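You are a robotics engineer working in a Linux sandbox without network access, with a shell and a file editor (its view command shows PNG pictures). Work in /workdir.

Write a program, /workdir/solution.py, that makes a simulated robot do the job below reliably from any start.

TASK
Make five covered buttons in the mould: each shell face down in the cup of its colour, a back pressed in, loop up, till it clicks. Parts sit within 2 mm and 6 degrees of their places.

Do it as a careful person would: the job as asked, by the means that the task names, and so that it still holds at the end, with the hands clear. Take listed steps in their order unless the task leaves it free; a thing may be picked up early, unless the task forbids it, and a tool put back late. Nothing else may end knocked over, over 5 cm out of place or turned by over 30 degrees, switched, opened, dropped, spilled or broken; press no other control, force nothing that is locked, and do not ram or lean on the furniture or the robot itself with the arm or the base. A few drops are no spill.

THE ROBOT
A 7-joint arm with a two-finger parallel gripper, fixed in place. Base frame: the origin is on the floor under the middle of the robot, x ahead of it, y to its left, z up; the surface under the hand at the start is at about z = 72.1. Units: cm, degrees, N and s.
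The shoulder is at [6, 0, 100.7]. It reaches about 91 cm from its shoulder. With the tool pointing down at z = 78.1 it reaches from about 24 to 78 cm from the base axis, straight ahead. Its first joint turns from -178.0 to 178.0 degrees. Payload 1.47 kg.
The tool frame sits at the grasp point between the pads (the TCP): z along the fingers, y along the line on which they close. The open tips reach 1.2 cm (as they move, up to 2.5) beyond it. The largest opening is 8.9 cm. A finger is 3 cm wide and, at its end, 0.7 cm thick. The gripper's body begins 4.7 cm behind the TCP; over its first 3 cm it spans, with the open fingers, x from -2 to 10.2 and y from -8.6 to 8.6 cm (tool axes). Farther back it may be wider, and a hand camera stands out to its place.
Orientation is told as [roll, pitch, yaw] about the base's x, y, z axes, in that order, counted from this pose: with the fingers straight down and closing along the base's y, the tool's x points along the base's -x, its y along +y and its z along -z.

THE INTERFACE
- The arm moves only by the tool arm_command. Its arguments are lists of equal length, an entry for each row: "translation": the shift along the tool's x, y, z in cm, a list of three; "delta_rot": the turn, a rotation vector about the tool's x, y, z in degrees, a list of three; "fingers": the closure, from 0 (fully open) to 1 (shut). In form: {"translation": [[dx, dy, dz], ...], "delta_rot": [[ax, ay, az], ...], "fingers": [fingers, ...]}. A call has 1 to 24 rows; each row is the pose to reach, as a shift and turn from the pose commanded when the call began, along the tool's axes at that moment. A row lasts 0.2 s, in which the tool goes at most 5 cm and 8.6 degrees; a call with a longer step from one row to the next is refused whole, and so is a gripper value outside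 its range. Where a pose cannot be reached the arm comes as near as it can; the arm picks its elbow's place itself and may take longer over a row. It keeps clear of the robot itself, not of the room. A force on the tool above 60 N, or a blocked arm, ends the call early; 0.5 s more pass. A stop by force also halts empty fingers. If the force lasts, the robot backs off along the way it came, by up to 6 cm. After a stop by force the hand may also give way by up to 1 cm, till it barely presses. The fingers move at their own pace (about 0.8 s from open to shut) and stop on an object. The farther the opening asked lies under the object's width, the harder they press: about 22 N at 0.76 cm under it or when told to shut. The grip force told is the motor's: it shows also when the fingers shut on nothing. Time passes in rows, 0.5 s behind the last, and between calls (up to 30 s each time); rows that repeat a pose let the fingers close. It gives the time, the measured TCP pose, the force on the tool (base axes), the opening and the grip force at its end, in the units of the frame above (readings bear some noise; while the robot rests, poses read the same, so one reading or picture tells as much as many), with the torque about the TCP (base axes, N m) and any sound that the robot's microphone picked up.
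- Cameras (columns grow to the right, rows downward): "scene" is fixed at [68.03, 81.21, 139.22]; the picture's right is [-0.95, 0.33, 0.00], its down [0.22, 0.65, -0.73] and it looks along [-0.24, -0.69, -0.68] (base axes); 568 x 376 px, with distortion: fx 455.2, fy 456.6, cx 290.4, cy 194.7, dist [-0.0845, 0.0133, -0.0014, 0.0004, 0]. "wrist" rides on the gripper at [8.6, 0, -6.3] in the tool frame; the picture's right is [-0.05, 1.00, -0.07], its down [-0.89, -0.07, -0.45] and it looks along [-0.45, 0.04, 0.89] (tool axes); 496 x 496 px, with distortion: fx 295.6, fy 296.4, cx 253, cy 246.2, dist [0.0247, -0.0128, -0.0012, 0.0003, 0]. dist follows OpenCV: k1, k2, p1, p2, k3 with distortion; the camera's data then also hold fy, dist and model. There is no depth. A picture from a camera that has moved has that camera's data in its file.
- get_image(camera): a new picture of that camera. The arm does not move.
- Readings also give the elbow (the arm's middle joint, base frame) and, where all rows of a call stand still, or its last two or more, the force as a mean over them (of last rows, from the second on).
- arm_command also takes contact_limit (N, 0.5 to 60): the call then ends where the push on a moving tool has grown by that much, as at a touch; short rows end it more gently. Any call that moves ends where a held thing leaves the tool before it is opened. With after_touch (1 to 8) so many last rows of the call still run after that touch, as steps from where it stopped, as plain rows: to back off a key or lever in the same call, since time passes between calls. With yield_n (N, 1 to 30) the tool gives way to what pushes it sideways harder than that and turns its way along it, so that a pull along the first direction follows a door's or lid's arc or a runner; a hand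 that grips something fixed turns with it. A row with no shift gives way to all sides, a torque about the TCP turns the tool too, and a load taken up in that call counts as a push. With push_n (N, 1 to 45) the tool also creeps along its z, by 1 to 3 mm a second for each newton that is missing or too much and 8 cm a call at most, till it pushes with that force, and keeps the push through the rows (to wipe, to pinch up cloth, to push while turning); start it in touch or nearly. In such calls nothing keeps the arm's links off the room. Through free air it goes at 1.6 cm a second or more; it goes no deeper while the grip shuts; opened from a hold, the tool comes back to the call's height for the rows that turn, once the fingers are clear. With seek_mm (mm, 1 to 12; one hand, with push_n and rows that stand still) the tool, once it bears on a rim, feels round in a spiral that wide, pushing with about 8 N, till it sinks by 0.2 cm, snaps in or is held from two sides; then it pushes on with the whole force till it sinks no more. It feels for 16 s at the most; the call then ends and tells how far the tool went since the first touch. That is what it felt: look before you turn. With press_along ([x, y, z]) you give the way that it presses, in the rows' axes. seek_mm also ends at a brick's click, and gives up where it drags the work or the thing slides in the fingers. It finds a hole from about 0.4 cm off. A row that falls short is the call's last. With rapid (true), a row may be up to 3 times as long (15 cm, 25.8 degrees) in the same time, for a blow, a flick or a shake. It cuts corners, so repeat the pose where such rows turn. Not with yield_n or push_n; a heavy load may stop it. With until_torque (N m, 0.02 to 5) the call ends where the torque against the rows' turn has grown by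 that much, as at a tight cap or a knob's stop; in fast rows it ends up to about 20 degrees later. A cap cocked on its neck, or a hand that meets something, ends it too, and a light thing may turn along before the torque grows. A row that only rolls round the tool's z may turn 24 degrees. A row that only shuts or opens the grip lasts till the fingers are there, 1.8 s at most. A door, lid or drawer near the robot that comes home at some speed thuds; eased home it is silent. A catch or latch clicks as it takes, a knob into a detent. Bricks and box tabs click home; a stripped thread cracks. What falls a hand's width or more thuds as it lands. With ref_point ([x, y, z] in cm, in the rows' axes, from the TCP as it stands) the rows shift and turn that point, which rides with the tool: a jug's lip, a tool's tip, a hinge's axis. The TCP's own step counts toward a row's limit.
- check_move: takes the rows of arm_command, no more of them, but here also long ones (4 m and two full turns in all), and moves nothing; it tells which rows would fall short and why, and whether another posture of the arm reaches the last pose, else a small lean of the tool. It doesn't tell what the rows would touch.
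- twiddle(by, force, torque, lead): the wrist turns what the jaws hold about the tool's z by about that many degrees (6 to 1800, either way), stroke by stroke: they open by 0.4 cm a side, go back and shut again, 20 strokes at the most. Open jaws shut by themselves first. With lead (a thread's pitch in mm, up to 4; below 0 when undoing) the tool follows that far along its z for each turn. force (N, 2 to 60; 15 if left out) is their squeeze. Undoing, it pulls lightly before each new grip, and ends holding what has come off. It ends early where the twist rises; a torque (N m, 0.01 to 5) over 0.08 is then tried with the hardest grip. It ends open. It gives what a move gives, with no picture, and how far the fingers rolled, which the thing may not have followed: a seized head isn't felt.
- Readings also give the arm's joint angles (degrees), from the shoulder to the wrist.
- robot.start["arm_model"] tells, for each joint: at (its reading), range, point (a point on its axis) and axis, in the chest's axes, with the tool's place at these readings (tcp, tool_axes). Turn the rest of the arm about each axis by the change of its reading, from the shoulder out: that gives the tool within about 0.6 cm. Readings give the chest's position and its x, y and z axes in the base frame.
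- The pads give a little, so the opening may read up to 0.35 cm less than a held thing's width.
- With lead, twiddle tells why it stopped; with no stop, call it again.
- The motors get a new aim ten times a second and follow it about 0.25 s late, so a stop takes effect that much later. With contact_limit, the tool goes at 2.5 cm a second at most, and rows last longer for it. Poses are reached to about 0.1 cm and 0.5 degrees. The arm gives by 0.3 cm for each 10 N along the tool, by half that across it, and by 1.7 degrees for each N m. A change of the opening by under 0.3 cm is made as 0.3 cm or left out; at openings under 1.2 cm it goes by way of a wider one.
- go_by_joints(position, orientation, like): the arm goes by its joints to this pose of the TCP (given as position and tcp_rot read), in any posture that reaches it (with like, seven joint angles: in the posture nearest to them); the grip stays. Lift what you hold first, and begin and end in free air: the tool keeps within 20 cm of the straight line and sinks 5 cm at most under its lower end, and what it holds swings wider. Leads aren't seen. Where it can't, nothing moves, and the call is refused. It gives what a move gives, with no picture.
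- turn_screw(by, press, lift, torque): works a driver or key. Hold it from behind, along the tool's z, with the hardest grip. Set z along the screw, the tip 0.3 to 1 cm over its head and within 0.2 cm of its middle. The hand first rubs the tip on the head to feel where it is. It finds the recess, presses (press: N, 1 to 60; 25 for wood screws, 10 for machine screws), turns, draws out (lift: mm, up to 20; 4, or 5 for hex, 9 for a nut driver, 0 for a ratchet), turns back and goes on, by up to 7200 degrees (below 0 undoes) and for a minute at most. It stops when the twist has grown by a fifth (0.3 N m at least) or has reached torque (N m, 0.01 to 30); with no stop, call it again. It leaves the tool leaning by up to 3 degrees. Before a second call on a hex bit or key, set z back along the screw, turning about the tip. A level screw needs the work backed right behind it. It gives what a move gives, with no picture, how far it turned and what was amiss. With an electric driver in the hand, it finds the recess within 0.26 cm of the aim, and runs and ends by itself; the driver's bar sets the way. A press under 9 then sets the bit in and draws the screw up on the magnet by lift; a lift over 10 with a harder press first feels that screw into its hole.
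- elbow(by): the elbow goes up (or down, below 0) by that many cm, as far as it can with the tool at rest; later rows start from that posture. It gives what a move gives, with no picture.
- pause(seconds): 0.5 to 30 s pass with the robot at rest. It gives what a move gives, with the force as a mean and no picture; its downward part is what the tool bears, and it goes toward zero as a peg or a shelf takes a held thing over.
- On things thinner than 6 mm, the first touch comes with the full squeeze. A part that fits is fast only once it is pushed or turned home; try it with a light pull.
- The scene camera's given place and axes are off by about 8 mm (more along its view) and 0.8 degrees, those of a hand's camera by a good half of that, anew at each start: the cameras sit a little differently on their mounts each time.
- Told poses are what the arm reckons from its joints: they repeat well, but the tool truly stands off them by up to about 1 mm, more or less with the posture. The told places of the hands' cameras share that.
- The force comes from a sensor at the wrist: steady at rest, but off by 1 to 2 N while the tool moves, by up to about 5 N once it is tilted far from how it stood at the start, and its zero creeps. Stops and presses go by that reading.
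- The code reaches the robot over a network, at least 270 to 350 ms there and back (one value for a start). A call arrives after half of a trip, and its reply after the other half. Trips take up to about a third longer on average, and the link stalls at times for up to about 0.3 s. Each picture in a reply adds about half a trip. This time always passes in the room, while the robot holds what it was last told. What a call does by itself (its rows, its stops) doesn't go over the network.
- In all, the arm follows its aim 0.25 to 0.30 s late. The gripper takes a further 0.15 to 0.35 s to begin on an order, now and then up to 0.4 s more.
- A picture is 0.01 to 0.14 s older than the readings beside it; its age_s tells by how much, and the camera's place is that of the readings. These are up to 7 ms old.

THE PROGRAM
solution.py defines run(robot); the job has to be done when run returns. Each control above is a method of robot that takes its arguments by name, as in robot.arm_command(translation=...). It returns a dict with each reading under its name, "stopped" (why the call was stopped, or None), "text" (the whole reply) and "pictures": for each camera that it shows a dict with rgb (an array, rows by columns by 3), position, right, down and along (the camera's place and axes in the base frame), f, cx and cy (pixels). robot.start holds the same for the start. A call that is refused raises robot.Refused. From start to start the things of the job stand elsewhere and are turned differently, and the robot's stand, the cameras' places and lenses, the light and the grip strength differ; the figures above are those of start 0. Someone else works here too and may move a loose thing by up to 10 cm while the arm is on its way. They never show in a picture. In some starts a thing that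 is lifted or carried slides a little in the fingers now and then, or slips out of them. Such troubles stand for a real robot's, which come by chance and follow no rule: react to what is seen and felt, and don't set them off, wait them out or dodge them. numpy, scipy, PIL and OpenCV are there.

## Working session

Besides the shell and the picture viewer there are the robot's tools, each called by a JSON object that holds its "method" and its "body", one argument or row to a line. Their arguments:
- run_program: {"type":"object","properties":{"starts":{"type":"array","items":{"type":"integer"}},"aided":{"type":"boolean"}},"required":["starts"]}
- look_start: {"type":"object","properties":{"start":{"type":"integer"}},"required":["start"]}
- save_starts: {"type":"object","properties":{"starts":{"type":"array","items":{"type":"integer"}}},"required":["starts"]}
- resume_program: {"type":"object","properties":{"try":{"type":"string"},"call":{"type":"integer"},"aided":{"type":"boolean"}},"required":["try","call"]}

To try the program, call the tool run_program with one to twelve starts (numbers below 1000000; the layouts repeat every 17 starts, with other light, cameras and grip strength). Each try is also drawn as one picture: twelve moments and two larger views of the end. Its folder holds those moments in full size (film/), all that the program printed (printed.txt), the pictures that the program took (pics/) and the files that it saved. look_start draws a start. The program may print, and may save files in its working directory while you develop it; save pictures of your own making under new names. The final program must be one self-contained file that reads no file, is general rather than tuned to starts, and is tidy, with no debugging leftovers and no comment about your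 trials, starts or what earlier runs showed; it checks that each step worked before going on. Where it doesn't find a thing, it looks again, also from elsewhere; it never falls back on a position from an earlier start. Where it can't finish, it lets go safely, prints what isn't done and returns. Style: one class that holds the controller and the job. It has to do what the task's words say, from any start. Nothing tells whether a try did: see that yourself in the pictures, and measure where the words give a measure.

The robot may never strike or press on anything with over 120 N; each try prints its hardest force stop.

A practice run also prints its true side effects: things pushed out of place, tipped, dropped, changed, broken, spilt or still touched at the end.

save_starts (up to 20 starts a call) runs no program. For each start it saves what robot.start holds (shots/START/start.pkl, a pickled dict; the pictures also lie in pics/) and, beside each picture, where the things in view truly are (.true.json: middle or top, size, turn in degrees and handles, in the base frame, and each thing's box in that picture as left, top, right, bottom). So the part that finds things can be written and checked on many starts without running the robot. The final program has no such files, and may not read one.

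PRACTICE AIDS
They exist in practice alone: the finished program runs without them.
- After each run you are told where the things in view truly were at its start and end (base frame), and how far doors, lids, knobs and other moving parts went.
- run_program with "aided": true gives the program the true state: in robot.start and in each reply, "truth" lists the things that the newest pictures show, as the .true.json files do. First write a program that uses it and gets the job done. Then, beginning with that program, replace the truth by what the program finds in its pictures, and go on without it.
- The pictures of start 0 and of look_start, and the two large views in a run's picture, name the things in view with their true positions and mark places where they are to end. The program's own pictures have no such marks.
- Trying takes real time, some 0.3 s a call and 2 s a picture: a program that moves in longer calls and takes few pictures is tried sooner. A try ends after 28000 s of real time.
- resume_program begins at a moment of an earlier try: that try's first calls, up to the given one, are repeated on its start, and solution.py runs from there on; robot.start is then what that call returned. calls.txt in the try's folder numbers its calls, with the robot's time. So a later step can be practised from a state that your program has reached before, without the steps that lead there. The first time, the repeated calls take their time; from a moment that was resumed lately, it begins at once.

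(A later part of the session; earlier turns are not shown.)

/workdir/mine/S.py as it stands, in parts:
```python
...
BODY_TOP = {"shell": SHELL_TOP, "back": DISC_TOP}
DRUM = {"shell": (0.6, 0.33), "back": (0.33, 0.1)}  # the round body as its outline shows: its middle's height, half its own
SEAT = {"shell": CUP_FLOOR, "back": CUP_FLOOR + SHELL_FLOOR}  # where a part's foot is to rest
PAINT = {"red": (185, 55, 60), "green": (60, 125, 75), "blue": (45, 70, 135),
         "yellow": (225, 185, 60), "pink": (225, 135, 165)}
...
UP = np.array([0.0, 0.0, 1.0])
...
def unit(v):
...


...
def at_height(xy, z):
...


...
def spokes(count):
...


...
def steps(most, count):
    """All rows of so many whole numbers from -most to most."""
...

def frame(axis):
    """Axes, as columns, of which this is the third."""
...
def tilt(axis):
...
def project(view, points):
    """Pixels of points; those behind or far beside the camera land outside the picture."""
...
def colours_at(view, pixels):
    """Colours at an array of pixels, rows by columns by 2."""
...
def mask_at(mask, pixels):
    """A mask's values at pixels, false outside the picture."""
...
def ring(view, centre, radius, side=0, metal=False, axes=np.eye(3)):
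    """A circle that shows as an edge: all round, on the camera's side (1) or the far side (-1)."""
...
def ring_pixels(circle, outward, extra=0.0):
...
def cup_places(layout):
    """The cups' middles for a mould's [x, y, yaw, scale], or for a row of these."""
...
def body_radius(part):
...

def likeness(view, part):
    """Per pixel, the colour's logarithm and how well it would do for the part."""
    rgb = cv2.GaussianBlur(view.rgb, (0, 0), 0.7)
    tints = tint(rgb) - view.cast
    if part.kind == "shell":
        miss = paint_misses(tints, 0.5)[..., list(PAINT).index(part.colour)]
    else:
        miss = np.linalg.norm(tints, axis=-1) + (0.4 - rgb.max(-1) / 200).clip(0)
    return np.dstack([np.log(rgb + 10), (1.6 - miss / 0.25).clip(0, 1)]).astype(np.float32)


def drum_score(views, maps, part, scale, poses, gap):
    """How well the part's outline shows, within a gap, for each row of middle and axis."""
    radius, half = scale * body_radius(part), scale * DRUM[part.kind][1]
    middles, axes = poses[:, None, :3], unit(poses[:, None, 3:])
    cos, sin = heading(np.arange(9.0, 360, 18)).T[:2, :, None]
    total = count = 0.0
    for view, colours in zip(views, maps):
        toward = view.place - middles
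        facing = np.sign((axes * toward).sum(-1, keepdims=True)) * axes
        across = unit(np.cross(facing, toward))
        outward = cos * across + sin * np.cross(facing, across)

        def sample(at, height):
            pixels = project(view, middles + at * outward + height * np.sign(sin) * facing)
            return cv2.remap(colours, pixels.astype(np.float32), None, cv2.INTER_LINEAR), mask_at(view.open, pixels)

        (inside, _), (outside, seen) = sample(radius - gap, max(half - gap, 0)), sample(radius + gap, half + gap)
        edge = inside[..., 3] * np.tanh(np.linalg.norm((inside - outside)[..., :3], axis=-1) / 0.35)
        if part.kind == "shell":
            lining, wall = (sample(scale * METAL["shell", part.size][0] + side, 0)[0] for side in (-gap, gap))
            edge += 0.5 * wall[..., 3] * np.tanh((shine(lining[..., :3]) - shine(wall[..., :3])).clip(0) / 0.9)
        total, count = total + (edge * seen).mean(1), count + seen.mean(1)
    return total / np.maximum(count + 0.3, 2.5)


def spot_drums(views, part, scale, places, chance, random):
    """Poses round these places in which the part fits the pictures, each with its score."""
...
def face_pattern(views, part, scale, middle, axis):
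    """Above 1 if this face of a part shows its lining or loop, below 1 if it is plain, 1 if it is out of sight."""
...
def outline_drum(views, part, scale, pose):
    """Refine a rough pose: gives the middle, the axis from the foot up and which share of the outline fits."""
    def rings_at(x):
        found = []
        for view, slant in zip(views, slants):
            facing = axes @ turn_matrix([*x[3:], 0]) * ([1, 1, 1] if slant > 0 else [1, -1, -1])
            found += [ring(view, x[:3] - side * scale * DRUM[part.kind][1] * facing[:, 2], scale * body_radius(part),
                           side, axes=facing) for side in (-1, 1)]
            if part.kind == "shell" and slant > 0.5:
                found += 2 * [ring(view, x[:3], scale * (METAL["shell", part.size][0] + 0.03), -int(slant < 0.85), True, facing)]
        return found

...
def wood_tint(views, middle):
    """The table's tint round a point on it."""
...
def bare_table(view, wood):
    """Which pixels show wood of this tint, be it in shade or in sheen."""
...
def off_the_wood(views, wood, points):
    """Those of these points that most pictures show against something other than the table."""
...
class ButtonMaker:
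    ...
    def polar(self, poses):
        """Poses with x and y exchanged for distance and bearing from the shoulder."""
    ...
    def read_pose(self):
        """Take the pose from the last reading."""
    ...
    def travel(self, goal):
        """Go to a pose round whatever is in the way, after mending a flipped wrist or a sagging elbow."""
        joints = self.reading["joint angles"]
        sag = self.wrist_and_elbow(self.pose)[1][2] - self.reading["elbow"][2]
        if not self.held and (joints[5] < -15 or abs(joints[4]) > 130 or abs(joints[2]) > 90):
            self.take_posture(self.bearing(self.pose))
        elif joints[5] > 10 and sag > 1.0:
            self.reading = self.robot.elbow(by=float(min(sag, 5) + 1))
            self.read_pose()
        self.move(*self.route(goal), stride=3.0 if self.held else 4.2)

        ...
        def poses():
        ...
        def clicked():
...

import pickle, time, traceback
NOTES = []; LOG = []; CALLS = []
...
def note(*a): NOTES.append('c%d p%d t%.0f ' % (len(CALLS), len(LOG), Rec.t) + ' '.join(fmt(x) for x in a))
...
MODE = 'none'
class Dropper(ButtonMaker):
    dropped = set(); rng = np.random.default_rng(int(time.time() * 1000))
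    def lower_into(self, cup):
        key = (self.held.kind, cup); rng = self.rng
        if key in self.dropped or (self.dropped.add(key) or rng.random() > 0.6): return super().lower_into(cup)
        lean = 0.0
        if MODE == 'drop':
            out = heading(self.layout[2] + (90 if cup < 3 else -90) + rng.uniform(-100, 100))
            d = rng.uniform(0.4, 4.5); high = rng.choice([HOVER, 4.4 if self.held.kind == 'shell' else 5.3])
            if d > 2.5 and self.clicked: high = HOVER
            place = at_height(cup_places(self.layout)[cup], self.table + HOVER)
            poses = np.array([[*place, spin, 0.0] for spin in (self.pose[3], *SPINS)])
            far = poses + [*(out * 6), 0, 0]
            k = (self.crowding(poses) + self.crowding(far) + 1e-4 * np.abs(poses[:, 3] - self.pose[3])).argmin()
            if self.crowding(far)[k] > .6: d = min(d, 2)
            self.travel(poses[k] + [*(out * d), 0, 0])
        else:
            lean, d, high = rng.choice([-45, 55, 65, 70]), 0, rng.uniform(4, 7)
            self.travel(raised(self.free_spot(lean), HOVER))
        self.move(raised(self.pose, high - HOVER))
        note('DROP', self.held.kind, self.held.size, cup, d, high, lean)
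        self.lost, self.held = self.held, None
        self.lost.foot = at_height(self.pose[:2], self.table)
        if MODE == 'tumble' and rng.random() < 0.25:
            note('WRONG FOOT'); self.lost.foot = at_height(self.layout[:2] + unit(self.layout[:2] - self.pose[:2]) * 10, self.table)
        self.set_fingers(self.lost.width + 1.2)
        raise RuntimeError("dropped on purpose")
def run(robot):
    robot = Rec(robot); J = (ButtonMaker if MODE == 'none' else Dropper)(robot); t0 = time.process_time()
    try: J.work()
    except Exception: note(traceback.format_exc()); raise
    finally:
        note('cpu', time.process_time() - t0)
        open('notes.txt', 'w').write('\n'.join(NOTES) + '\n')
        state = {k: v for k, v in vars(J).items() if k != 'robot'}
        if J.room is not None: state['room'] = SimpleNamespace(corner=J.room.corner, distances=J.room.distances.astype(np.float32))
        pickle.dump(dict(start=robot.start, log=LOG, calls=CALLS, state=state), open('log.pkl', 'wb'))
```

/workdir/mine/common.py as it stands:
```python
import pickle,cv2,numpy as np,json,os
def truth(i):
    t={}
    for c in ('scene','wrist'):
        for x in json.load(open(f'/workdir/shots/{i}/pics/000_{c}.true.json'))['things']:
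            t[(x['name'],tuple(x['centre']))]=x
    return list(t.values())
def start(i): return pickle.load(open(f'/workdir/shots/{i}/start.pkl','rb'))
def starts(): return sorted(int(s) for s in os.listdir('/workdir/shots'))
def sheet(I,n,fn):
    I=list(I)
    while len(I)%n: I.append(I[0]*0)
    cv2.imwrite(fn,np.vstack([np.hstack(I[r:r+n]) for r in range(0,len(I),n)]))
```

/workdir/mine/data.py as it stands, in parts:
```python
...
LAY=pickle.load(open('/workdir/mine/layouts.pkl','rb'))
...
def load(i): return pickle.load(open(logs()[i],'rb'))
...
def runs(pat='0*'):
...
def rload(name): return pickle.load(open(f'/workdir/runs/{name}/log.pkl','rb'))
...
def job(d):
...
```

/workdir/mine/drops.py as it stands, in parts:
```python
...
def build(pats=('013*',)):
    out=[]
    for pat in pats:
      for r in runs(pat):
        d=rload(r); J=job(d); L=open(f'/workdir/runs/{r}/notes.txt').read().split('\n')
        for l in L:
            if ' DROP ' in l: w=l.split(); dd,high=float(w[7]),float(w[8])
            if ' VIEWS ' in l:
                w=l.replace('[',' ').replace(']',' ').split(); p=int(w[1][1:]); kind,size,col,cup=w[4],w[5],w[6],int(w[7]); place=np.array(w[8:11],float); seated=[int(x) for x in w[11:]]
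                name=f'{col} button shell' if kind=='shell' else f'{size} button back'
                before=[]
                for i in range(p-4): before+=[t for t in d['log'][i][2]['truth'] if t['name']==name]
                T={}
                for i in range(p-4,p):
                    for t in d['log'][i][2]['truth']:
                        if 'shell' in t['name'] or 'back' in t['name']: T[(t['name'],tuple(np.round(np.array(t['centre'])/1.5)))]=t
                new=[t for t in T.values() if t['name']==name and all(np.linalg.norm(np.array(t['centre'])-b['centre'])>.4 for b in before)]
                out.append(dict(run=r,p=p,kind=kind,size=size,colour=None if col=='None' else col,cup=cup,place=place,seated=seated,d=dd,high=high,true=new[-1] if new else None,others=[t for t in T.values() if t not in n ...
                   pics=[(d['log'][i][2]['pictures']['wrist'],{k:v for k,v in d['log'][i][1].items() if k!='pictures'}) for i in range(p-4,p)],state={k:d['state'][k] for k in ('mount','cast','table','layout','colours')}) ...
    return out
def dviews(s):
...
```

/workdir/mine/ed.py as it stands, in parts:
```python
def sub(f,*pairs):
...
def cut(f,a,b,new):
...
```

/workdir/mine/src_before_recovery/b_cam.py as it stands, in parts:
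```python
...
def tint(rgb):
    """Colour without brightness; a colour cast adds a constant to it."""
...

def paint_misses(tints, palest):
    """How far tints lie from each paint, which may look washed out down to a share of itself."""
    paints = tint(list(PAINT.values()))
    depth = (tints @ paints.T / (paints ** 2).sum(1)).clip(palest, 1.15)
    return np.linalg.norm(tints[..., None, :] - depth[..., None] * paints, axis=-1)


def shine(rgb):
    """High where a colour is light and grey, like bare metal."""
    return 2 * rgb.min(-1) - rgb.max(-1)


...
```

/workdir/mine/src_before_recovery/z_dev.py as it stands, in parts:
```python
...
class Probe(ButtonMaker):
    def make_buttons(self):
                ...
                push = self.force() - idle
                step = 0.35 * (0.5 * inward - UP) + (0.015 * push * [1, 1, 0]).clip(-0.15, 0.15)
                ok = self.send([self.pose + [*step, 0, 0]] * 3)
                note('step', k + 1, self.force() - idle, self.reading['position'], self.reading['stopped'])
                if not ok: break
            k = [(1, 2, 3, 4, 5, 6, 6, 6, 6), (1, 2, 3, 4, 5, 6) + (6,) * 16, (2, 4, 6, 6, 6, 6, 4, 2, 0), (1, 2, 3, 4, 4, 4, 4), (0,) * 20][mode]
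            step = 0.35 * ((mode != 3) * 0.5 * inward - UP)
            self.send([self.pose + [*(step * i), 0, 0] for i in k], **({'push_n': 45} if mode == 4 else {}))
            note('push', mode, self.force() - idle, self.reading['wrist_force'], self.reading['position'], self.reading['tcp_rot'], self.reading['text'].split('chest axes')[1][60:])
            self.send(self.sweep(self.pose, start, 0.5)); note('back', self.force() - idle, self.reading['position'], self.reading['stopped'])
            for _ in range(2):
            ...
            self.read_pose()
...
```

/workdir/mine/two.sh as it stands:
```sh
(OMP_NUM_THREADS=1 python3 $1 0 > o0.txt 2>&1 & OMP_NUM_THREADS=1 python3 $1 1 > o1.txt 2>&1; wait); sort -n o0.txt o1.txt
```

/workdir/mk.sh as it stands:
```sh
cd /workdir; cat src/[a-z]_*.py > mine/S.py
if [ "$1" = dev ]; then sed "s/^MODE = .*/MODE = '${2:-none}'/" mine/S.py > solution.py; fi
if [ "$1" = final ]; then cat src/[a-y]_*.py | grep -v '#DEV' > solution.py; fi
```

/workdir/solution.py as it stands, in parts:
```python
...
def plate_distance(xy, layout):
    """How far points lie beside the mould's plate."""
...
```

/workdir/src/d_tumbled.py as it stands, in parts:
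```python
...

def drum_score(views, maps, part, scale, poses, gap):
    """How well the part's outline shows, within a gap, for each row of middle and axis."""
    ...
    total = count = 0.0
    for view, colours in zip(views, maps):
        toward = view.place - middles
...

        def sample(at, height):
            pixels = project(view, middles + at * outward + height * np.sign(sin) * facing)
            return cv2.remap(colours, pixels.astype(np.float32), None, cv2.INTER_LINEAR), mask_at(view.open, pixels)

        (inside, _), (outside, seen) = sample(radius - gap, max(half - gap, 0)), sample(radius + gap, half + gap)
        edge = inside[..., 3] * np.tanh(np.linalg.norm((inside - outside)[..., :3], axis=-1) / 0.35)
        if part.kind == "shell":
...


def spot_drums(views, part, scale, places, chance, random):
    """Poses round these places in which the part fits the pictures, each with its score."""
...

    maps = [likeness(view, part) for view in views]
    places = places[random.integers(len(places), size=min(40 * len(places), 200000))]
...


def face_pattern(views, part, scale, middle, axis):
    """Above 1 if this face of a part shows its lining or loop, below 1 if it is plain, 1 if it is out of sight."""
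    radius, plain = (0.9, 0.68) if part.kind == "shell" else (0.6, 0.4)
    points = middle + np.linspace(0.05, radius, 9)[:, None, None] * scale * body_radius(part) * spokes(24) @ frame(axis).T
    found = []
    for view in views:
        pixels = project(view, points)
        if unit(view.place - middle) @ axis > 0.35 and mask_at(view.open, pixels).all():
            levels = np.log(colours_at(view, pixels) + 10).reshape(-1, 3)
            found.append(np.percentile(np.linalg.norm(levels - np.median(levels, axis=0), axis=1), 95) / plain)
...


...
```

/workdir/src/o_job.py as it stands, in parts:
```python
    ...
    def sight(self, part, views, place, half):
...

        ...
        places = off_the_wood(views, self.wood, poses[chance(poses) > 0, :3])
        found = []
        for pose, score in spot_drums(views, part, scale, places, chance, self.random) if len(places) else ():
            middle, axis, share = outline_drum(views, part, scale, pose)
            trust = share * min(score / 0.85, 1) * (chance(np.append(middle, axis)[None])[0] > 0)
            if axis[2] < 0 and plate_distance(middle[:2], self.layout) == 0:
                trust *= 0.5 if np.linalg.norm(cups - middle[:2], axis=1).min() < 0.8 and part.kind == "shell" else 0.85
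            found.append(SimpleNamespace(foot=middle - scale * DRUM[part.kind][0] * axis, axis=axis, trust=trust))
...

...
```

```bash
cd /workdir && cat > /tmp/e.py <<'E'
import sys; sys.path.insert(0,'mine')
from ed import *
sub('z_dev.py', "class Dropper(ButtonMaker):\n", '''SIGHTS = []
class Recorder(ButtonMaker):
    def sight(self, part, views, place, half):
        SIGHTS.append(copy.deepcopy(dict(p=len(LOG), n=len(views), part=part, place=place, half=half, state={k: getattr(self, k) for k in ('seated', 'clicked', 'parts', 'layout')})))
        return super().sight(part, views, place, half)
class Dropper(Recorder):
    def search_table(self, part):
        if super().search_table(part): return True
        note('GIVE UP'); self.clicked.add(self.cup); self.lost = None
        raise RuntimeError('given up')
    def advance(self, cup, failures):
        self.cup = cup; super().advance(cup, failures)
''', "(ButtonMaker if MODE", "(Recorder if MODE", "import pickle, time", "import copy, pickle, time", "calls=CALLS,", "calls=CALLS, sights=SIGHTS,")
E
python3 /tmp/e.py && sh mk.sh && cd mine && cat > cases.py <<'E'
"""Builds C/<n>.pkl: one file per sight case, with truth."""
from data import *
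import S,os,types
from drops import dviews
os.makedirs('C',exist_ok=True)
def save(name,d,p,n,part,place,half,state,true):
    st={k:v for k,v in d['state'].items()}; st.update(state); st['room']=types.SimpleNamespace(corner=st['room'].corner,distances=st['room'].distances[:,:,:8].copy())
    start={k:v for k,v in d['start'].items()}; start['pictures']={'wrist':{'position':d['start']['pictures']['wrist']['position']}}
    pics=[(d['log'][i][2]['pictures']['wrist'],{k:v for k,v in d['log'][i][1].items() if k!='pictures'}) for i in range(p-n,p)]
    pickle.dump(dict(start=start,state=st,pics=pics,part=part,place=place,half=half,true=true),open(f'C/{name}.pkl','wb'))
def truth_of(d,p,n,part,known):
    name=f'{part.colour} button shell' if part.kind=='shell' else f'{part.size} button back'
    T=[t for i in range(p-n,p) for t in d['log'][i][2]['truth'] if t['name']==name and (part.kind=='shell' or all(np.linalg.norm(np.array(t['centre'][:2])-k[:2])>1 for k in known))]
    return T[-1] if T else None
if __name__=='__main__':
    if sys.argv[1]=='old':
        last=None
        for i,s in enumerate(pickle.load(open('D.pkl','rb'))):
            if s['run']!=last: d=rload(s['run']); last=s['run']
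            T=s['state']['table']
            parts=[types.SimpleNamespace(foot=np.array([*t['centre'][:2],T]),trust=1) for t in s['others'] if s['kind'] in t['name'] or t['centre'][2]<T+1.5]
            save('a%02d'%i,d,s['p'],4,types.SimpleNamespace(kind=s['kind'],size=s['size'],colour=s['colour']),s['place'],20,dict(seated=set(),clicked=set(),parts=parts),s['true'])
        d=rload('016_start57'); part=types.SimpleNamespace(kind='shell',size='small',colour='pink')
        for p in (71,75):
            parts=[types.SimpleNamespace(foot=np.array([*t['centre'][:2],72.7]),trust=1) for t in LAY[57%17] if 'back' in t['name'] or 'grey' in t['name']]
            save(f'b{p}',d,p,4,part,np.array([31,31,72.7]),20,dict(seated={0,1,2,3},clicked=set(),parts=parts),truth_of(d,p,4,part,[]))
    else:
        for r in runs(sys.argv[1]):
            d=rload(r)
            for s in d['sights']:
                known=[p.foot for p in s['state']['parts'] if p.trust>.3]+[S.cup_places(s['state']['layout'])[c] for c in s['state']['clicked']]
                t=truth_of(d,s['p'],s['n'],s['part'],known)
                if t and (t['tilt']>30 or s['n']>4): save(f"r{r[:3]}s{r[9:]}p{s['p']}",d,s['p'],s['n'],s['part'],s['place'],s['half'],s['state'],t)
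E
sed -i '1a import sys' cases.py; python3 cases.py old; rm -f D.pkl
cat > t16.py <<'E'
import sys,time,os
from data import *
from drops import dviews
import S
from S import *
F=sorted(glob.glob('C/'+os.environ.get('PAT','*')+'.pkl'))
for f in F[int(sys.argv[1])::2]:
    s=pickle.load(open(f,'rb')); t=s['true']
    if t['tilt']<float(os.environ.get('TILT',0)) or s['part'].kind not in os.environ.get('KIND','shellback'): continue
    J=job(s); V=dviews(s); part=s['part']; sc=J.layout[3]; t0=time.time(); J.random=np.random.default_rng(0)
    R=J.sight(part,V,s['place'],s['half'])
    err=lambda r: np.linalg.norm(r.foot+sc*(0.825 if part.kind=='back' else .55)*r.axis-t['centre'])
    if not R: print(f[2:-4],'none BAD'); continue
    b=R[0]; o=next((r for r in R if np.linalg.norm(r.foot-b.foot)>2),None)
    print(f[2:-4],part.kind,part.colour or part.size,'%.2f err %.2f tilt %.0f/%d'%(b.trust,err(b),tilt(b.axis),t['tilt']),'| %.2f %.1f'%(o.trust,err(o)) if o else '','%.0fs'%(time.time()-t0),'BAD'*bool(err(b)>.35 or abs(tilt(b.axis)-t['tilt'])>10),flush=True)
E
sed -i 's/sort -n/sort/' two.sh; sh two.sh t16.py > base.txt; grep -c . base.txt; awk '$4<0.66 || /BAD/' base.txt
```

```text
28
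                       ~~~~~~~~~~^^^^^^^^^^^^
                       ~~~~~~~~~~^^^^^^^^^^^^
            ~~~~~~^~~~~~
            ~~~~~~^~~~~~
    R=J.sight(part,V,s['place'],s['half'])
    R=J.sight(part,V,s['place'],s['half'])
```

```bash
cd /workdir/mine && tail -5 o0.txt; sed -i "s/J=job(s); V=dviews(s);/J=job(s); V=dviews(s); J.wood=J.wood if J.wood is not None else wood_tint(V,at_height(J.layout[:2],J.table));/" t16.py;  sh two.sh t16.py > base.txt; grep -c . base.txt; awk '$4<0.66 || /BAD/' base.txt
```

```text
                       ~~~~~~~~~~^^^^^^^^^^^^
  File "/workdir/mine/S.py", line 538, in bare_table
    depth = tints @ wood / (wood @ wood)
            ~~~~~~^~~~~~
ValueError: matmul: Input operand 1 does not have enough dimensions (has 0, gufunc core with signature (n?,k),(k,m?)->(n?,m?) requires 1)
62
a08 back small 0.35 err 1.23 tilt 58/0 | 0.34 7.0 6s BAD
a22 shell blue 0.63 err 0.18 tilt 54/56 | 0.26 3.3 12s 
a25 back large 0.41 err 0.13 tilt 95/90 | 0.32 25.0 6s 
a28 back small 0.51 err 0.24 tilt 12/25 | 0.28 6.5 6s BAD
b71 shell pink 0.38 err 3.63 tilt 169/81 | 0.35 0.2 9s BAD
b75 shell pink 0.45 err 0.89 tilt 106/81 | 0.28 3.6 9s BAD
```

```bash
cd /workdir && cat > /tmp/e.py <<'E'
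import sys; sys.path.insert(0,'mine')
from ed import *
sub('a_head.py', '''DRUM = {"shell": (0.6, 0.33), "back": (0.33, 0.1)}  # the round body as its outline shows: its middle's height, half its own''',
 '''DRUM = {"shell": (0.6, 0.29, 0.23), "back": (0.33, 0.08, 0.1)}  # the round body: its middle's height, half its wall, its rounding''')
sub('d_tumbled.py', '''def likeness(''', '''def half_depth(part, slant):
    """Half the depth that a part's outline shows, by the cosine between its axis and the line of sight."""
    return DRUM[part.kind][1] + DRUM[part.kind][2] * np.tan(np.arccos(np.abs(slant).clip(0, 1)) / 2)


def likeness(''',
'''    radius, half = scale * body_radius(part), scale * DRUM[part.kind][1]
    middles, axes = poses[:, None, :3], unit(poses[:, None, 3:])
''','''    radius, middles, axes = scale * body_radius(part), poses[:, None, :3], unit(poses[:, None, 3:])
''','''        toward = view.place - middles
        facing = np.sign((axes * toward).sum(-1, keepdims=True)) * axes
''','''        toward = unit(view.place - middles)
        slant = (axes * toward).sum(-1, keepdims=True)
        facing, half = np.sign(slant) * axes, scale * half_depth(part, slant)
''', 'side * scale * DRUM[part.kind][1] * facing', 'side * scale * half_depth(part, slant) * facing')
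E
python3 /tmp/e.py && sh mk.sh && cd mine && cat > t20.py <<'E'
import sys
from data import *
from drops import dviews
from S import *
out=[]
for n in sys.argv[1:]:
    s=pickle.load(open(f'C/{n}.pkl','rb')); J=job(s); V=dviews(s); part=s['part']; sc=J.layout[3]; c=np.array(s['true']['centre'])
    J.wood=J.wood if J.wood is not None else wood_tint(V,at_height(J.layout[:2],J.table))
    print(n,'off wood',len(off_the_wood(V,J.wood,c+steps(1,3)*.25)))
    R=sorted(spot_drums(V,part,sc,c+steps(2,3)*.1,lambda P:1.0*(np.linalg.norm(P[:,:3]-c,axis=1)<.7),np.random.default_rng(0)),key=lambda r:-r[1])
    p,score=R[0]; m,a,sh=outline_drum(V,part,sc,p); print((p[:3]-c).round(2),tilt(p[3:]),score,(m-c).round(2),tilt(a),sh,s['true']['tilt'],[face_pattern(V,part,sc,m,k*a) for k in (1,-1)])
    for v in V:
        u=project(v,c); r=int(3.5*v.focal[0]/np.linalg.norm(v.place-c)); k=160/(2*r)
        M=np.array([[k,0,80-u[0]*k],[0,k,80-u[1]*k]])
        im=cv2.warpAffine(v.rgb[:,:,::-1].astype(np.uint8),M,(160,160),flags=cv2.INTER_CUBIC)
        sl=unit(v.place-m)@a
        for side in (-1,1):
            for q in ring_pixels(ring(v,m+side*sc*half_depth(part,sl)*a,sc*body_radius(part),axes=frame(a)),spokes(20)): cv2.circle(im,tuple((((q-u)*k+80)*16).astype(int)),8,(0,255,0),-1,cv2.LINE_AA,4)
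        out.append(im)
        out.append(cv2.warpAffine(np.dstack([bare_table(v,J.wood)*255,likeness(v,part)[...,3]*255,likeness(v,part)[...,3]*255]).astype(np.uint8),M,(160,160)))
sheet(out,8,'s.png')
E
python3 t20.py b71 b75 a25 a08
```

```text
b71 off wood 27Traceback (most recent call last):
  File "/workdir/mine/t20.py", line 10, in <module>
    R=sorted(spot_drums(V,part,sc,c+steps(2,3)*.1,lambda P:1.0*(np.linalg.norm(P[:,:3]-c,axis=1)<.7),np.random.default_rng(0)),key=lambda r:-r[1])
             ~~~~~~~~~~^^^^^^^^^^^^^^^^^^^^^^^^^^^^^^^^^^^^^^^^^^^^^^^^^^^^^^^^^^^^^^^^^^^^^^^^^^^^^^^^^^^^^^^^^^^^^^^^^^^^^^^
  File "/workdir/mine/S.py", line 486, in spot_drums
    score = scores(poses, 0.25)
  File "/workdir/mine/S.py", line 480, in scores
    found = [drum_score(views, maps, part, scale, some, gap) * chance(some) for some in rows]
             ~~~~~~~~~~^^^^^^^^^^^^^^^^^^^^^^^^^^^^^^^^^^^^^
  File "/workdir/mine/S.py", line 467, in drum_score
    (inside, _), (outside, seen) = sample(radius - gap, max(half - gap, 0)), sample(radius + gap, half + gap)
                                                        ~~~^^^^^^^^^^^^^^^
ValueError: The truth value of an array with more than one element is ambiguous. Use a.any() or a.all()
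```

View /workdir/mine/s.png

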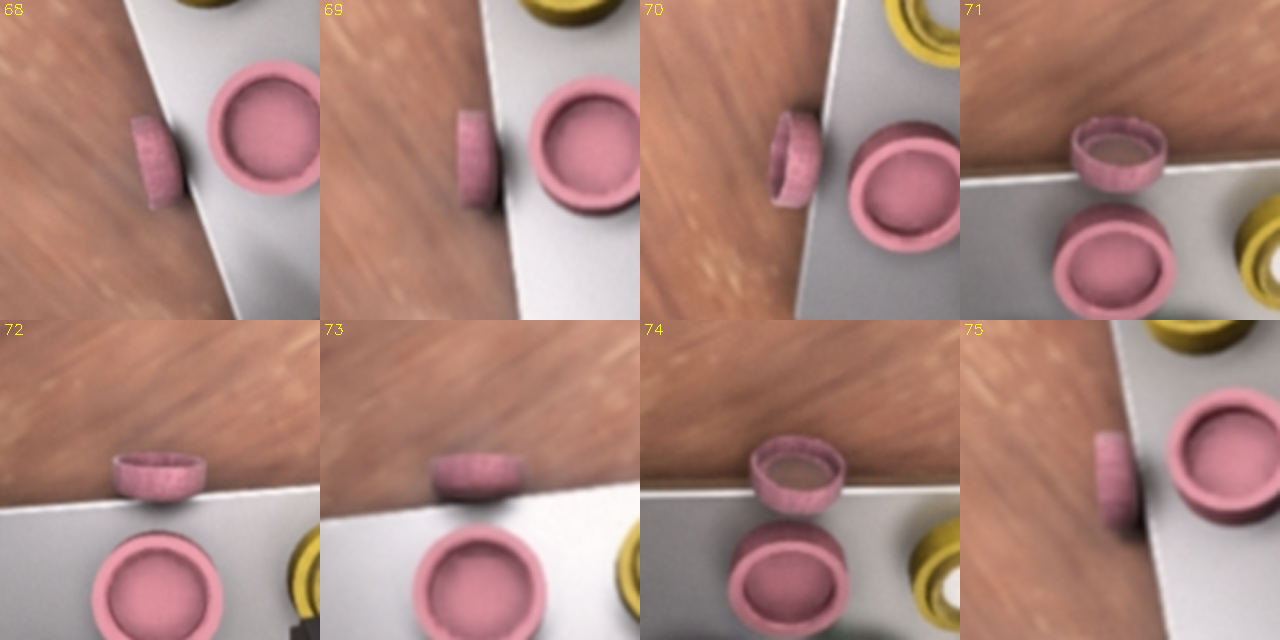

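```bash
cd /workdir && sed -i 's/max(half - gap, 0)/(half - gap).clip(0)/' src/d_tumbled.py && sh mk.sh && cd mine && python3 t20.py b71 b75 a25 a08
```

```text
b71 off wood 27
[ 0.11 -0.15 -0.3 ] 87.15421343138632 0.7320251021274301 [ 0.04 -0.07 -0.26] 90.02551563319975 0.5833333333333334 81 [np.float64(1.0), np.float32(0.886472)]
b75 off wood 27
[ 0.09 -0.16 -0.2 ] 92.04947152645381 0.7304929578027061 [ 0.06 -0.21 -0.11] 90.8815109094659 0.6208333333333333 81 [np.float64(1.0), np.float32(0.9352221)]
a25 off wood 27
[-0.39 -0.35 -0.06] 91.74070398876886 0.7458442365619499 [-0.37 -0.35 -0.03] 92.46073238165914 0.6113989637305699 90 [np.float64(1.0), np.float32(0.59062624)]
a08 off wood 27
[ 0.31  0.13 -0.22] 90.9837632774171 0.7067118689071301 [ 0.34  0.06 -0.29] 90.63404432122165 0.35 0 [np.float32(2.642585), np.float64(1.0)]
```

View /workdir/mine/s.png

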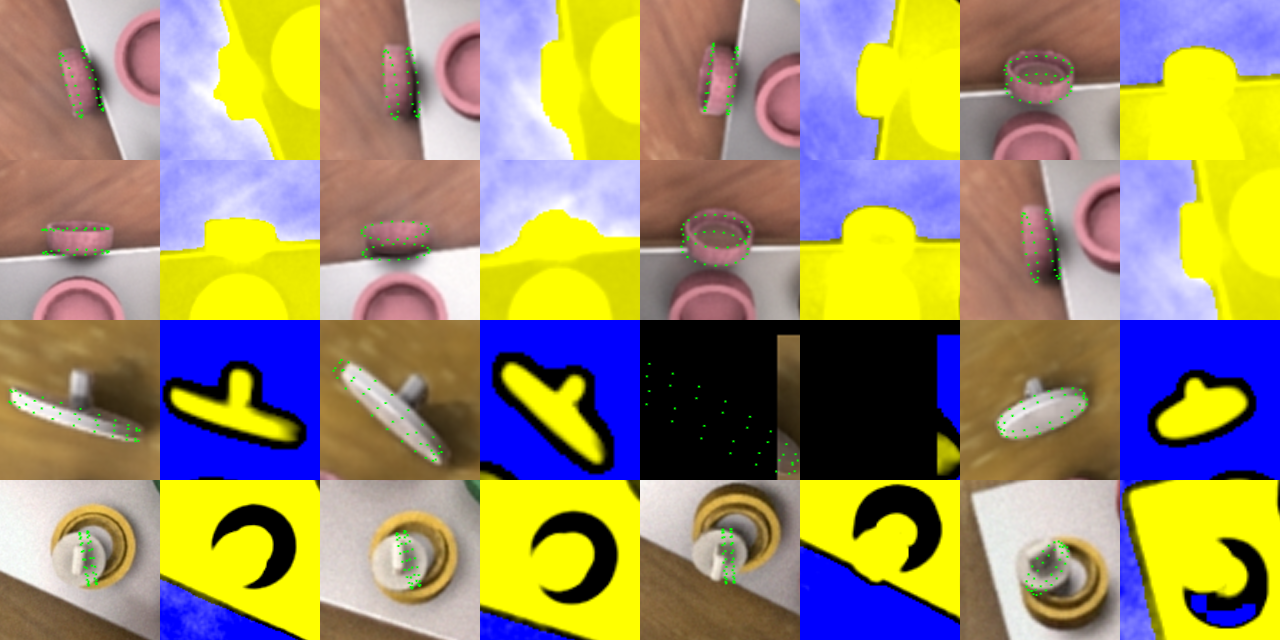

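```bash
cd /workdir && cat > /tmp/e.py <<'E'
import sys; sys.path.insert(0,'mine')
from ed import *
cut('d_tumbled.py', 'def likeness(', 'def drum_score', '''def likeness(view, part, wood):
    """Per pixel, the colour's logarithm and how well it would do for the part."""
    rgb = cv2.GaussianBlur(view.rgb, (0, 0), 0.7)
    tints = tint(rgb) - view.cast
    miss = np.linalg.norm(tints, axis=-1)
    if part.kind == "shell":
        rival = np.minimum(miss, tint_misses(tint(rgb), wood[None], 0.6)[..., 0])
        miss = paint_misses(tints, 0.5)[..., list(PAINT).index(part.colour)]
        miss += 2 * (miss - rival).clip(0)
    else:
        miss += (0.4 - rgb.max(-1) / 200).clip(0)
    return np.dstack([np.log(rgb + 10), (1.6 - miss / 0.25).clip(0, 1)]).astype(np.float32)


''')
sub('d_tumbled.py', 'np.linalg.norm((inside - outside)[..., :3], axis=-1) / 0.35', 'np.linalg.norm((inside - outside) * [1, 1, 1, 0.4], axis=-1) / 0.35',
 'def spot_drums(views, part, scale, places', 'def spot_drums(views, wood, part, scale, places', 'likeness(view, part) for', 'likeness(view, part, wood) for')
sub('o_job.py', 'spot_drums(views, part', 'spot_drums(views, self.wood, part')
cut('b_cam.py', 'def paint_misses', 'def shine', '''def tint_misses(tints, models, palest):
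    """How far tints lie from each model, which may look washed out down to a share of itself."""
    depth = (tints @ models.T / (models ** 2).sum(1)).clip(palest, 1.15)
    return np.linalg.norm(tints[..., None, :] - depth[..., None] * models, axis=-1)


def paint_misses(tints, palest):
    return tint_misses(tints, tint(list(PAINT.values())), palest)


''')
E
python3 /tmp/e.py && sh mk.sh && cd mine && sed -i 's/spot_drums(V,part/spot_drums(V,J.wood,part/; s/likeness(v,part)/likeness(v,part,J.wood)/g' t20.py && python3 t20.py b71 b75 && sh two.sh t16.py > new.txt;  awk '$4<0.66 || /BAD/' new.txt; for f in base new; do awk '{a+=$4;e+=$6;o+=$10; if($10>m&&$11>2)m=$10} END{print a/NR,e/NR,o/NR,m}' $f.txt; done
```

```text
b71 off wood 27
[-0.15 -0.07 -0.07] 79.71913841642392 0.8238437777091092 [-0.11 -0.05 -0.24] 99.24462501842748 0.7583333333333333 81 [np.float64(1.0), np.float32(0.9071231)]
b75 off wood 27
[-0.15 -0.07 -0.  ] 102.14700927267734 0.82050130807227 [-0.12 -0.1  -0.12] 99.86561873319715 0.625 81 [np.float64(1.0), np.float32(0.9417665)]
a22 shell blue 0.53 err 0.17 tilt 58/56 | 0.24 3.2 12s 
a25 back large 0.34 err 0.12 tilt 92/90 | 0.32 18.3 6s 
a28 back small 0.53 err 0.23 tilt 13/25 | 0.28 6.5 6s BAD
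b71 shell pink 0.60 err 0.27 tilt 101/81 | 0.35 3.6 10s BAD
b75 shell pink 0.52 err 0.23 tilt 100/81 | 0.30 3.6 10s BAD
0.800806 0.210968 0.336935 0.45
0.809355 0.127097 0.311129 0.46
```

```bash
cd /workdir && cat > /tmp/e.py <<'E'
import sys; sys.path.insert(0,'mine')
from ed import *
sub('d_tumbled.py', 'def drum_score(views, maps, part', 'def drum_score(views, part', 'for view, colours in zip(views, maps):', 'for view in views:',
 '''            return cv2.remap(colours, pixels.astype(np.float32), None, cv2.INTER_LINEAR), mask_at(view.open, pixels)''',
 '''            return likeness_at(view, pixels), mask_at(view.open, pixels)''',
 'def drum_score(', '''def likeness_at(view, pixels):
    return cv2.remap(view.likeness, pixels.astype(np.float32), None, cv2.INTER_LINEAR)


def drum_score(''',
 'def spot_drums(views, wood, part', 'def spot_drums(views, part', 'drum_score(views, maps, part', 'drum_score(views, part',
 '    maps = [likeness(view, part, wood) for view in views]\n', '',
 'levels = np.log(colours_at(view, pixels) + 10).reshape(-1, 3)', 'levels = likeness_at(view, pixels).reshape(-1, 4) * [1, 1, 1, 0.6 * (part.kind == "shell")]')
sub('o_job.py', 'spot_drums(views, self.wood, part', 'spot_drums(views, part', '''        found = []
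        for pose, score''', '''        for view in views:
            view.likeness = likeness(view, part, self.wood)
        found = []
        for pose, score''')
E
python3 /tmp/e.py && sh mk.sh dev tumble && cd mine && sed -i 's/spot_drums(V,J.wood,part/spot_drums(V,part/; s/^    print(n,.off.*/    for v in V: v.likeness=likeness(v,part,J.wood)/' t20.py && sed -i "s/,'%.0fs'%(time.time()-t0),/,'%.0fs'%(time.time()-t0),*['%.2f'%face_pattern(V,part,sc,b.foot+sc*DRUM[part.kind][0]*b.axis,k*b.axis) for k in (1,-1)],/" t16.py && sh two.sh t16.py > new.txt;  awk '$4<0.66 || /BAD/ || $13<1.2' new.txt
```

```text
a03 back small 0.81 err 0.14 tilt 132/128 | 0.29 7.5 6s 1.00 0.26 
a05 back large 0.90 err 0.11 tilt 143/139 | 0.34 4.4 6s 1.00 0.13 
a06 back large 0.94 err 0.13 tilt 142/139 | 0.37 7.8 6s 1.00 0.24 
a07 back large 0.76 err 0.17 tilt 140/139 | 0.35 4.4 6s 1.00 0.25 
a22 shell blue 0.53 err 0.17 tilt 58/56 | 0.24 3.2 13s 1.78 1.00 
a24 shell pink 0.75 err 0.12 tilt 170/170 | 0.35 6.4 13s 1.00 0.58 
a25 back large 0.34 err 0.12 tilt 92/90 | 0.32 18.3 6s 1.00 0.48 
a26 back large 0.77 err 0.24 tilt 143/139 | 0.37 5.3 6s 1.00 0.44 
a28 back small 0.53 err 0.23 tilt 13/25 | 0.28 6.5 6s 1.29 1.00 BAD
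a34 back small 0.93 err 0.08 tilt 133/128 | 0.40 8.2 5s 1.00 0.27 
a36 shell green 0.87 err 0.07 tilt 2/0  13s 2.89 1.00 
a44 back small 0.74 err 0.15 tilt 133/128 | 0.35 11.8 6s 1.00 0.63 
a45 back large 0.81 err 0.09 tilt 1/0 | 0.28 2.1 6s 1.11 1.00 
a55 back large 1.00 err 0.17 tilt 0/0 | 0.36 8.8 6s 1.09 1.00 
a56 back large 1.00 err 0.19 tilt 1/0 | 0.32 7.5 6s 1.04 1.00 
a57 back large 0.91 err 0.14 tilt 143/139 | 0.41 10.5 6s 1.00 0.34 
a59 back small 0.86 err 0.06 tilt 133/128 | 0.34 14.2 5s 1.00 0.20 
b71 shell pink 0.60 err 0.27 tilt 101/81 | 0.35 3.6 9s 1.00 0.91 BAD
b75 shell pink 0.52 err 0.23 tilt 100/81 | 0.30 3.6 9s 1.00 0.97 BAD
```

```bash
cd /workdir && cat > /tmp/e.py <<'E'
import sys; sys.path.insert(0,'mine')
from ed import *
sub('d_tumbled.py', 'else (0.6, 0.4)', 'else (0.6, 0.34)', ' * [1, 1, 1, 0.6 * (part.kind == "shell")]', '[:, :3]')
sub('o_job.py', '''            if axis[2] < 0 and plate_distance(middle[:2], self.layout) == 0:
''', '''            beside = plate_distance(middle[:2], self.layout)
            if part.kind == "back" and beside > 1.5 and abs(axis[2]) > 0.3:
                axis = axis * np.sign(axis[2] * (self.table + 0.75 - middle[2]))  # only its loop can prop it up there
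            if axis[2] < 0 and beside == 0:
''')
E
python3 /tmp/e.py && sh mk.sh dev tumble && python3 mine/lint.py solution.py && grep -n "^MODE" solution.py && cd mine && sh two.sh t16.py > new.txt;  awk '$4<0.66 || /BAD/' new.txt; grep -c . new.txt
```

```text
no such attr set()
unused {'__init__', 'work'}
longest 182 1496
1447:MODE = 'tumble'
a22 shell blue 0.53 err 0.17 tilt 58/56 | 0.24 3.2 12s 1.59 1.00 
a25 back large 0.34 err 0.12 tilt 92/90 | 0.32 18.3 5s 1.00 0.56 
a28 back small 0.53 err 0.23 tilt 13/25 | 0.28 6.5 5s 1.52 1.00 BAD
a46 back large 0.83 err 0.94 tilt 151/25 | 0.32 5.3 5s 1.00 1.67 BAD
b71 shell pink 0.60 err 0.27 tilt 101/81 | 0.35 3.6 9s 1.00 0.91 BAD
b75 shell pink 0.52 err 0.23 tilt 100/81 | 0.30 3.6 9s 1.00 0.90 BAD
62
```

```bash
cd /workdir && sed -i 's/beside > 1.5 and abs(axis\[2\]) > 0.3:/beside > 1.5 and 0.3 < abs(axis[2]) < 0.8:/' src/o_job.py && sh mk.sh dev tumble && python3 mine/lint.py solution.py
```

```text
no such attr set()
unused {'__init__', 'work'}
longest 182 1496
```

{"method": "run_program", "body": {
  "starts": [59,60,61,62],
  "aided": true
}}

```text
start 59: the program ran to its end; ended at 768 s after 383 calls; force stops 0; side effects: none; picture: runs/017_start59/film.png
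truly, at the start (base frame, cm): red button shell middle [46.4, 8.5, 71.7], turned 131.0 degrees; green button shell middle [59.4, 13.9, 71.7], turned -12.0 degrees; blue button shell middle [37.6, 41.0, 71.7], turned 128.0 degrees; yellow button shell middle [28.7, 26.2, 71.7], turned 126.0 degrees; pink button shell middle [36.4, 21.8, 71.7], turned 118.0 degrees; large button back middle [60.7, -8.3, 72.0], turned 103.0 degrees; large button back middle [38.3, 54.9, 72.0], turned -46.0 degrees; large button back middle [29.4, 49.2, 72.0], turned -139.0 degrees; small button back middle [55.9, 17.1, 72.0], turned 111.0 degrees; small button back middle [71.2, 4.1, 72.0], turned 139.0 degrees; button mould middle [47.1, 26.3, 72.4], turned -61.0 degrees
truly, at the end (base frame, cm): red button shell middle [46.8, 32.4, 73.4], turned 71.0 degrees; green button shell middle [49.4, 27.6, 73.4], turned 5.0 degrees; blue button shell middle [52.0, 22.7, 73.4], turned 122.0 degrees; yellow button shell middle [43.3, 27.4, 73.4], turned -151.0 degrees; pink button shell middle [46.0, 22.5, 73.4], turned -141.0 degrees; large button back middle [49.4, 27.6, 74.2], turned 143.0 degrees; large button back middle [52.0, 22.7, 74.2], turned 82.0 degrees; large button back middle [46.8, 32.4, 74.2], turned -83.0 degrees; small button back middle [46.0, 22.5, 74.2], turned -134.0 degrees; small button back middle [43.3, 27.4, 74.2], turned -166.0 degrees; button mould middle [47.1, 26.3, 72.4], turned -61.0 degrees; lint roller middle [50.0, 45.8, 73.6], turned 159.0 degrees; grey button shell middle [22.6, 35.2, 71.7], turned 116.0 degrees; small green basket middle [81.5, 10.8, 74.1], turned 148.0 degrees
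Trouble: dropped on purpose
Trouble: dropped on purpose
Trouble: dropped on purpose
Trouble: the fingers missed the part
Trouble: dropped on purpose
Trouble: dropped on purpose
Trouble: dropped on purpose
Trouble: dropped on purpose
Trouble: dropped on purpose
Trouble: the part slipped out of the fingers

start 60: the program ran to its end; ended at 765 s after 375 calls; force stops 0; side effects: none; picture: runs/017_start60/film.png
truly, at the start (base frame, cm): red button shell middle [39.8, 50.0, 71.5], turned -143.0 degrees; green button shell middle [56.5, 19.9, 71.5], turned -52.0 degrees; blue button shell middle [67.1, 7.2, 71.5], turned 137.0 degrees; yellow button shell middle [37.2, 32.2, 71.5], turned -128.0 degrees; pink button shell middle [33.2, 64.5, 71.5], turned -45.0 degrees; large button back middle [23.5, 52.9, 71.8], turned -114.0 degrees; large button back middle [43.5, 23.5, 71.8], turned 92.0 degrees; large button back middle [62.6, 18.8, 71.8], turned -124.0 degrees; small button back middle [42.2, 60.3, 71.8], turned -4.0 degrees; small button back middle [65.4, 28.7, 71.8], turned 144.0 degrees; button mould middle [49.5, 38.0, 72.2], turned -65.0 degrees
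truly, at the end (base frame, cm): red button shell middle [49.5, 44.5, 73.3], turned -167.0 degrees; green button shell middle [52.0, 39.3, 73.3], turned -127.0 degrees; blue button shell middle [54.4, 33.9, 73.3], turned 161.0 degrees; yellow button shell middle [45.6, 39.4, 73.3], turned -127.0 degrees; pink button shell middle [48.2, 34.1, 73.3], turned -143.0 degrees; large button back middle [52.0, 39.3, 74.2], turned -84.0 degrees; large button back middle [49.5, 44.5, 74.2], turned 41.0 degrees; large button back middle [54.4, 33.9, 74.2], turned -99.0 degrees; small button back middle [48.2, 34.1, 74.2], turned -25.0 degrees; small button back middle [45.6, 39.4, 74.2], turned -169.0 degrees; button mould middle [49.5, 38.0, 72.2], turned -65.0 degrees; lint roller middle [58.1, 56.7, 73.5], turned -177.0 degrees; grey button shell middle [29.3, 49.3, 71.5], turned 100.0 degrees; small green basket middle [85.3, 20.4, 74.2], turned 130.0 degrees
Trouble: dropped on purpose
Trouble: dropped on purpose
Trouble: the part slipped out of the fingers
Trouble: dropped on purpose
Trouble: dropped on purpose
Trouble: dropped on purpose
Trouble: the part slipped out of the fingers
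Trouble: the part slipped out of the fingers

start 61: the program ran to its end; ended at 1246 s after 575 calls; force stops 0; side effects: none; picture: runs/017_start61/film.png
truly, at the start (base frame, cm): red button shell middle [65.3, 21.9, 71.8], turned 179.0 degrees; green button shell middle [26.9, 49.4, 71.8], turned 167.0 degrees; blue button shell middle [28.8, 29.3, 71.8], turned 167.0 degrees; yellow button shell middle [13.2, 45.2, 71.8], turned 4.0 degrees; pink button shell middle [71.1, 31.9, 71.8], turned -121.0 degrees; large button back middle [59.3, 24.3, 72.1], turned -68.0 degrees; large button back middle [38.2, 45.6, 72.1], turned 123.0 degrees; large button back middle [45.7, 13.9, 72.1], turned -30.0 degrees; small button back middle [63.1, 29.7, 72.1], turned 72.0 degrees; small button back middle [62.7, 10.8, 72.1], turned -98.0 degrees
truly, at the end (base frame, cm): red button shell middle [42.0, 35.0, 73.6], turned -179.0 degrees; green button shell middle [47.4, 32.5, 73.6], turned 94.0 degrees; blue button shell middle [52.7, 29.9, 73.6], turned 120.0 degrees; yellow button shell middle [42.3, 28.7, 73.6], turned 19.0 degrees; pink button shell middle [47.6, 26.1, 73.6], turned -119.0 degrees; large button back middle [42.0, 35.0, 74.5], turned -49.0 degrees; large button back middle [52.7, 29.9, 74.5], turned -177.0 degrees; large button back middle [47.4, 32.5, 74.5], turned -11.0 degrees; small button back middle [42.3, 28.7, 74.5], turned -3.0 degrees; small button back middle [47.6, 26.1, 74.5], turned -106.0 degrees; button mould middle [46.2, 30.0, 72.5], turned -26.0 degrees; lint roller middle [52.0, 44.8, 73.7], turned 117.0 degrees; grey button shell middle [23.9, 36.3, 71.8], turned 166.0 degrees; small green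 basket middle [80.6, 17.6, 74.3], turned 143.0 degrees
Trouble: dropped on purpose
Trouble: the fingers missed the part
Trouble: dropped on purpose
Trouble: the part slipped out of the fingers
Trouble: dropped on purpose
Trouble: dropped on purpose
Trouble: the part slipped out of the fingers
Trouble: the arm fell short of a pose
Trouble: dropped on purpose
Trouble: dropped on purpose
Trouble: dropped on purpose
Trouble: the part slipped out of the fingers

start 62: the program ran to its end; ended at 544 s after 271 calls; force stops 0; side effects: none; picture: runs/017_start62/film.png
truly, at the start (base frame, cm): red button shell middle [34.2, 55.7, 72.1], turned 118.0 degrees; green button shell middle [42.5, 18.2, 72.1], turned 0.0 degrees; blue button shell middle [51.8, 48.5, 72.1], turned 43.0 degrees; yellow button shell middle [50.7, 5.5, 72.1], turned -26.0 degrees; pink button shell middle [48.2, 38.8, 72.1], turned 58.0 degrees; large button back middle [48.0, 18.6, 72.3], turned 103.0 degrees; large button back middle [59.5, 0.0, 72.3], turned 10.0 degrees; large button back middle [70.0, 0.4, 72.3], turned -106.0 degrees; small button back middle [62.5, 7.8, 72.3], turned 78.0 degrees; small button back middle [65.9, 10.4, 72.3], turned -116.0 degrees
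truly, at the end (base frame, cm): red button shell middle [56.6, 30.0, 73.8], turned 104.0 degrees; green button shell middle [59.0, 24.9, 73.8], turned 25.0 degrees; blue button shell middle [61.3, 19.7, 73.8], turned -60.0 degrees; yellow button shell middle [52.7, 25.2, 73.8], turned -4.0 degrees; pink button shell middle [55.1, 19.9, 73.8], turned 22.0 degrees; large button back middle [56.6, 30.0, 74.6], turned 81.0 degrees; large button back middle [59.0, 24.9, 74.6], turned 100.0 degrees; large button back middle [61.3, 19.7, 74.6], turned -85.0 degrees; small button back middle [55.1, 19.9, 74.6], turned 94.0 degrees; small button back middle [52.7, 25.2, 74.6], turned -96.0 degrees; button mould middle [56.5, 23.7, 72.7], turned -65.0 degrees; lint roller middle [66.1, 36.2, 82.4], turned 137.0 degrees; grey button shell middle [34.1, 36.4, 72.1], turned -176.0 degrees; small green basket middle [89.5, 7.4, 74.5], turned 119.0 degrees
Trouble: dropped on purpose
Trouble: dropped on purpose
Trouble: dropped on purpose
Trouble: dropped on purpose
```

```bash
cd /workdir/mine && cat > t21.py <<'E'
import sys,re
from data import *
import S
for r in runs(sys.argv[1]):
    d=rload(r); L=open(f'/workdir/runs/{r}/notes.txt').read().split('\n'); J=job(d)
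    s=''
    for l in L:
        if ' sight ' in l:
            w=l.replace('[',' ').replace(']',' ').split(); s+=' %d/%s'%(float(w[8]),w[9]) if len(w)>9 else ' none'
        elif ' DROP ' in l: s+=' | '+l.split()[4][0]
        elif 'slipped' in l: s+=' | slip'
        elif 'WRONG' in l: s+=' W'
    print(r,s)
    for l in L:
        if 'TROUBLE' in l and not re.search('slipped|purpose',l):
            print('  ',l[:170]); c=int(l.split()[0][1:])
            if 'short' in l:
                n,k,o=d['calls'][c-1]; prev=[x[2] for x in d['calls'][:c-1] if 'position' in x[2]][-1]
                for q in (prev,o): J.reading=q; J.read_pose(); print('     ',J.polar(J.pose).round(1),q['joint angles'])
                print('     ',n,len(k.get('fingers',[])),o['text'].split('chest axes')[1][60:400].replace('\n',' '))
E
python3 t21.py '01[67]*' | grep -v 'not found upright' | cut -c1-600
```

```text
016_start57  | s 25/0.89 0/0.82 | slip 2/0.84 | s 1/0.82 1/0.89 | slip 1/0.89 | s 18/0.78 2/0.80 | s 112/0.42 105/0.44 176/0.36 77/0.40 109/0.43 55/0.27 101/0.27 102/0.40 106/0.44 114/0.34 167/0.37 115/0.34 10/0.32 115/0.33 118/0.41 108/0.41 151/0.32 71/0.33 101/0.39 106/0.40 113/0.34 169/0.39 81/0.39 80/0.36 48/0.24 | b 13/0.88 1/1.00 | slip 1/0.95 | slip 1/1.00 | slip 2/0.98 | b 32/0.67 1/0.99 103/0.36 106/0.40 8/0.34 70/0.42 79/0.45 67/0.31 151/0.26 101/0.38 106/0.44 105/0.38 107/0.42 106/0.37 121/0.40 169/0.38 60/0.32 70/0.32 155/0.32 81/0.44 100/0.34 106/0.43 113/0.36 10/0.28 65/0.40 56/0
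   c473 p168 t1064 TROUBLE the arm fell short of a pose None
      [7.700e+01 3.390e+01 1.013e+02 1.000e-01 3.600e+01] [175.3, -48.5, -117.1, 73.5, -58.4, 49.0, 27.8]
      [ 76.   39.4 101.3  -0.   34.2] [175.3, -65.2, -90.4, 72.6, -83.5, 67.1, 32.4]
      arm_command 6 
016_start58  | s 1/0.79 | s 1/0.84 | s 3/0.81 3/0.79 | s 2/0.82 3/0.78 | b 61/0.58 61/0.58 174/0.88 3/0.99
   c46 p17 t94 TROUBLE the fingers missed the part None
017_start59  | s 0/0.87 | s 0/0.93 | s 1/0.82 | s 3/0.83 | b 1/0.90 | b W 162/0.35 1/0.74 | b 0/0.95 | b 2/0.66 | slip 1/1.00
   c152 p44 t314 TROUBLE the fingers missed the part None
017_start60  | s 1/0.85 | s 1/0.86 | slip 1/0.81 | b 0/0.99 | b 1/0.99 | b W 41/0.32 172/0.74 | slip 134/0.97 | slip 132/0.81 2/0.98
017_start61  | s 1/0.84 | s W 40/0.20 128/0.26 2/0.51 2/0.88 | slip 2/0.78 | s W 15/0.28 3/0.54 4/0.84 2/0.84 | b W 163/0.38 176/0.73 | slip 143/0.84 143/0.96 1/0.98 | b 1/0.97 | b 178/0.76 2/1.00 | b W 174/0.60 2/0.97 | slip 1/0.98
   c91 p26 t194 TROUBLE the fingers missed the part None
   c356 p108 t809 TROUBLE the arm fell short of a pose None
      [42.9 52.6 85.4 30.1 44.9] [28.3, -12.3, 17.8, 155.3, 96.1, 28.2, -122.3]
      [ 47.4  65.3  94.  -28.7  40. ] [13.9, -31.8, 60.0, 151.3, 9.0, 13.6, 32.9]
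      arm_command 16 
017_start62  | s 1/0.83 | s 3/0.58 5/0.70 | s 2/0.84 | b 1/0.98
```

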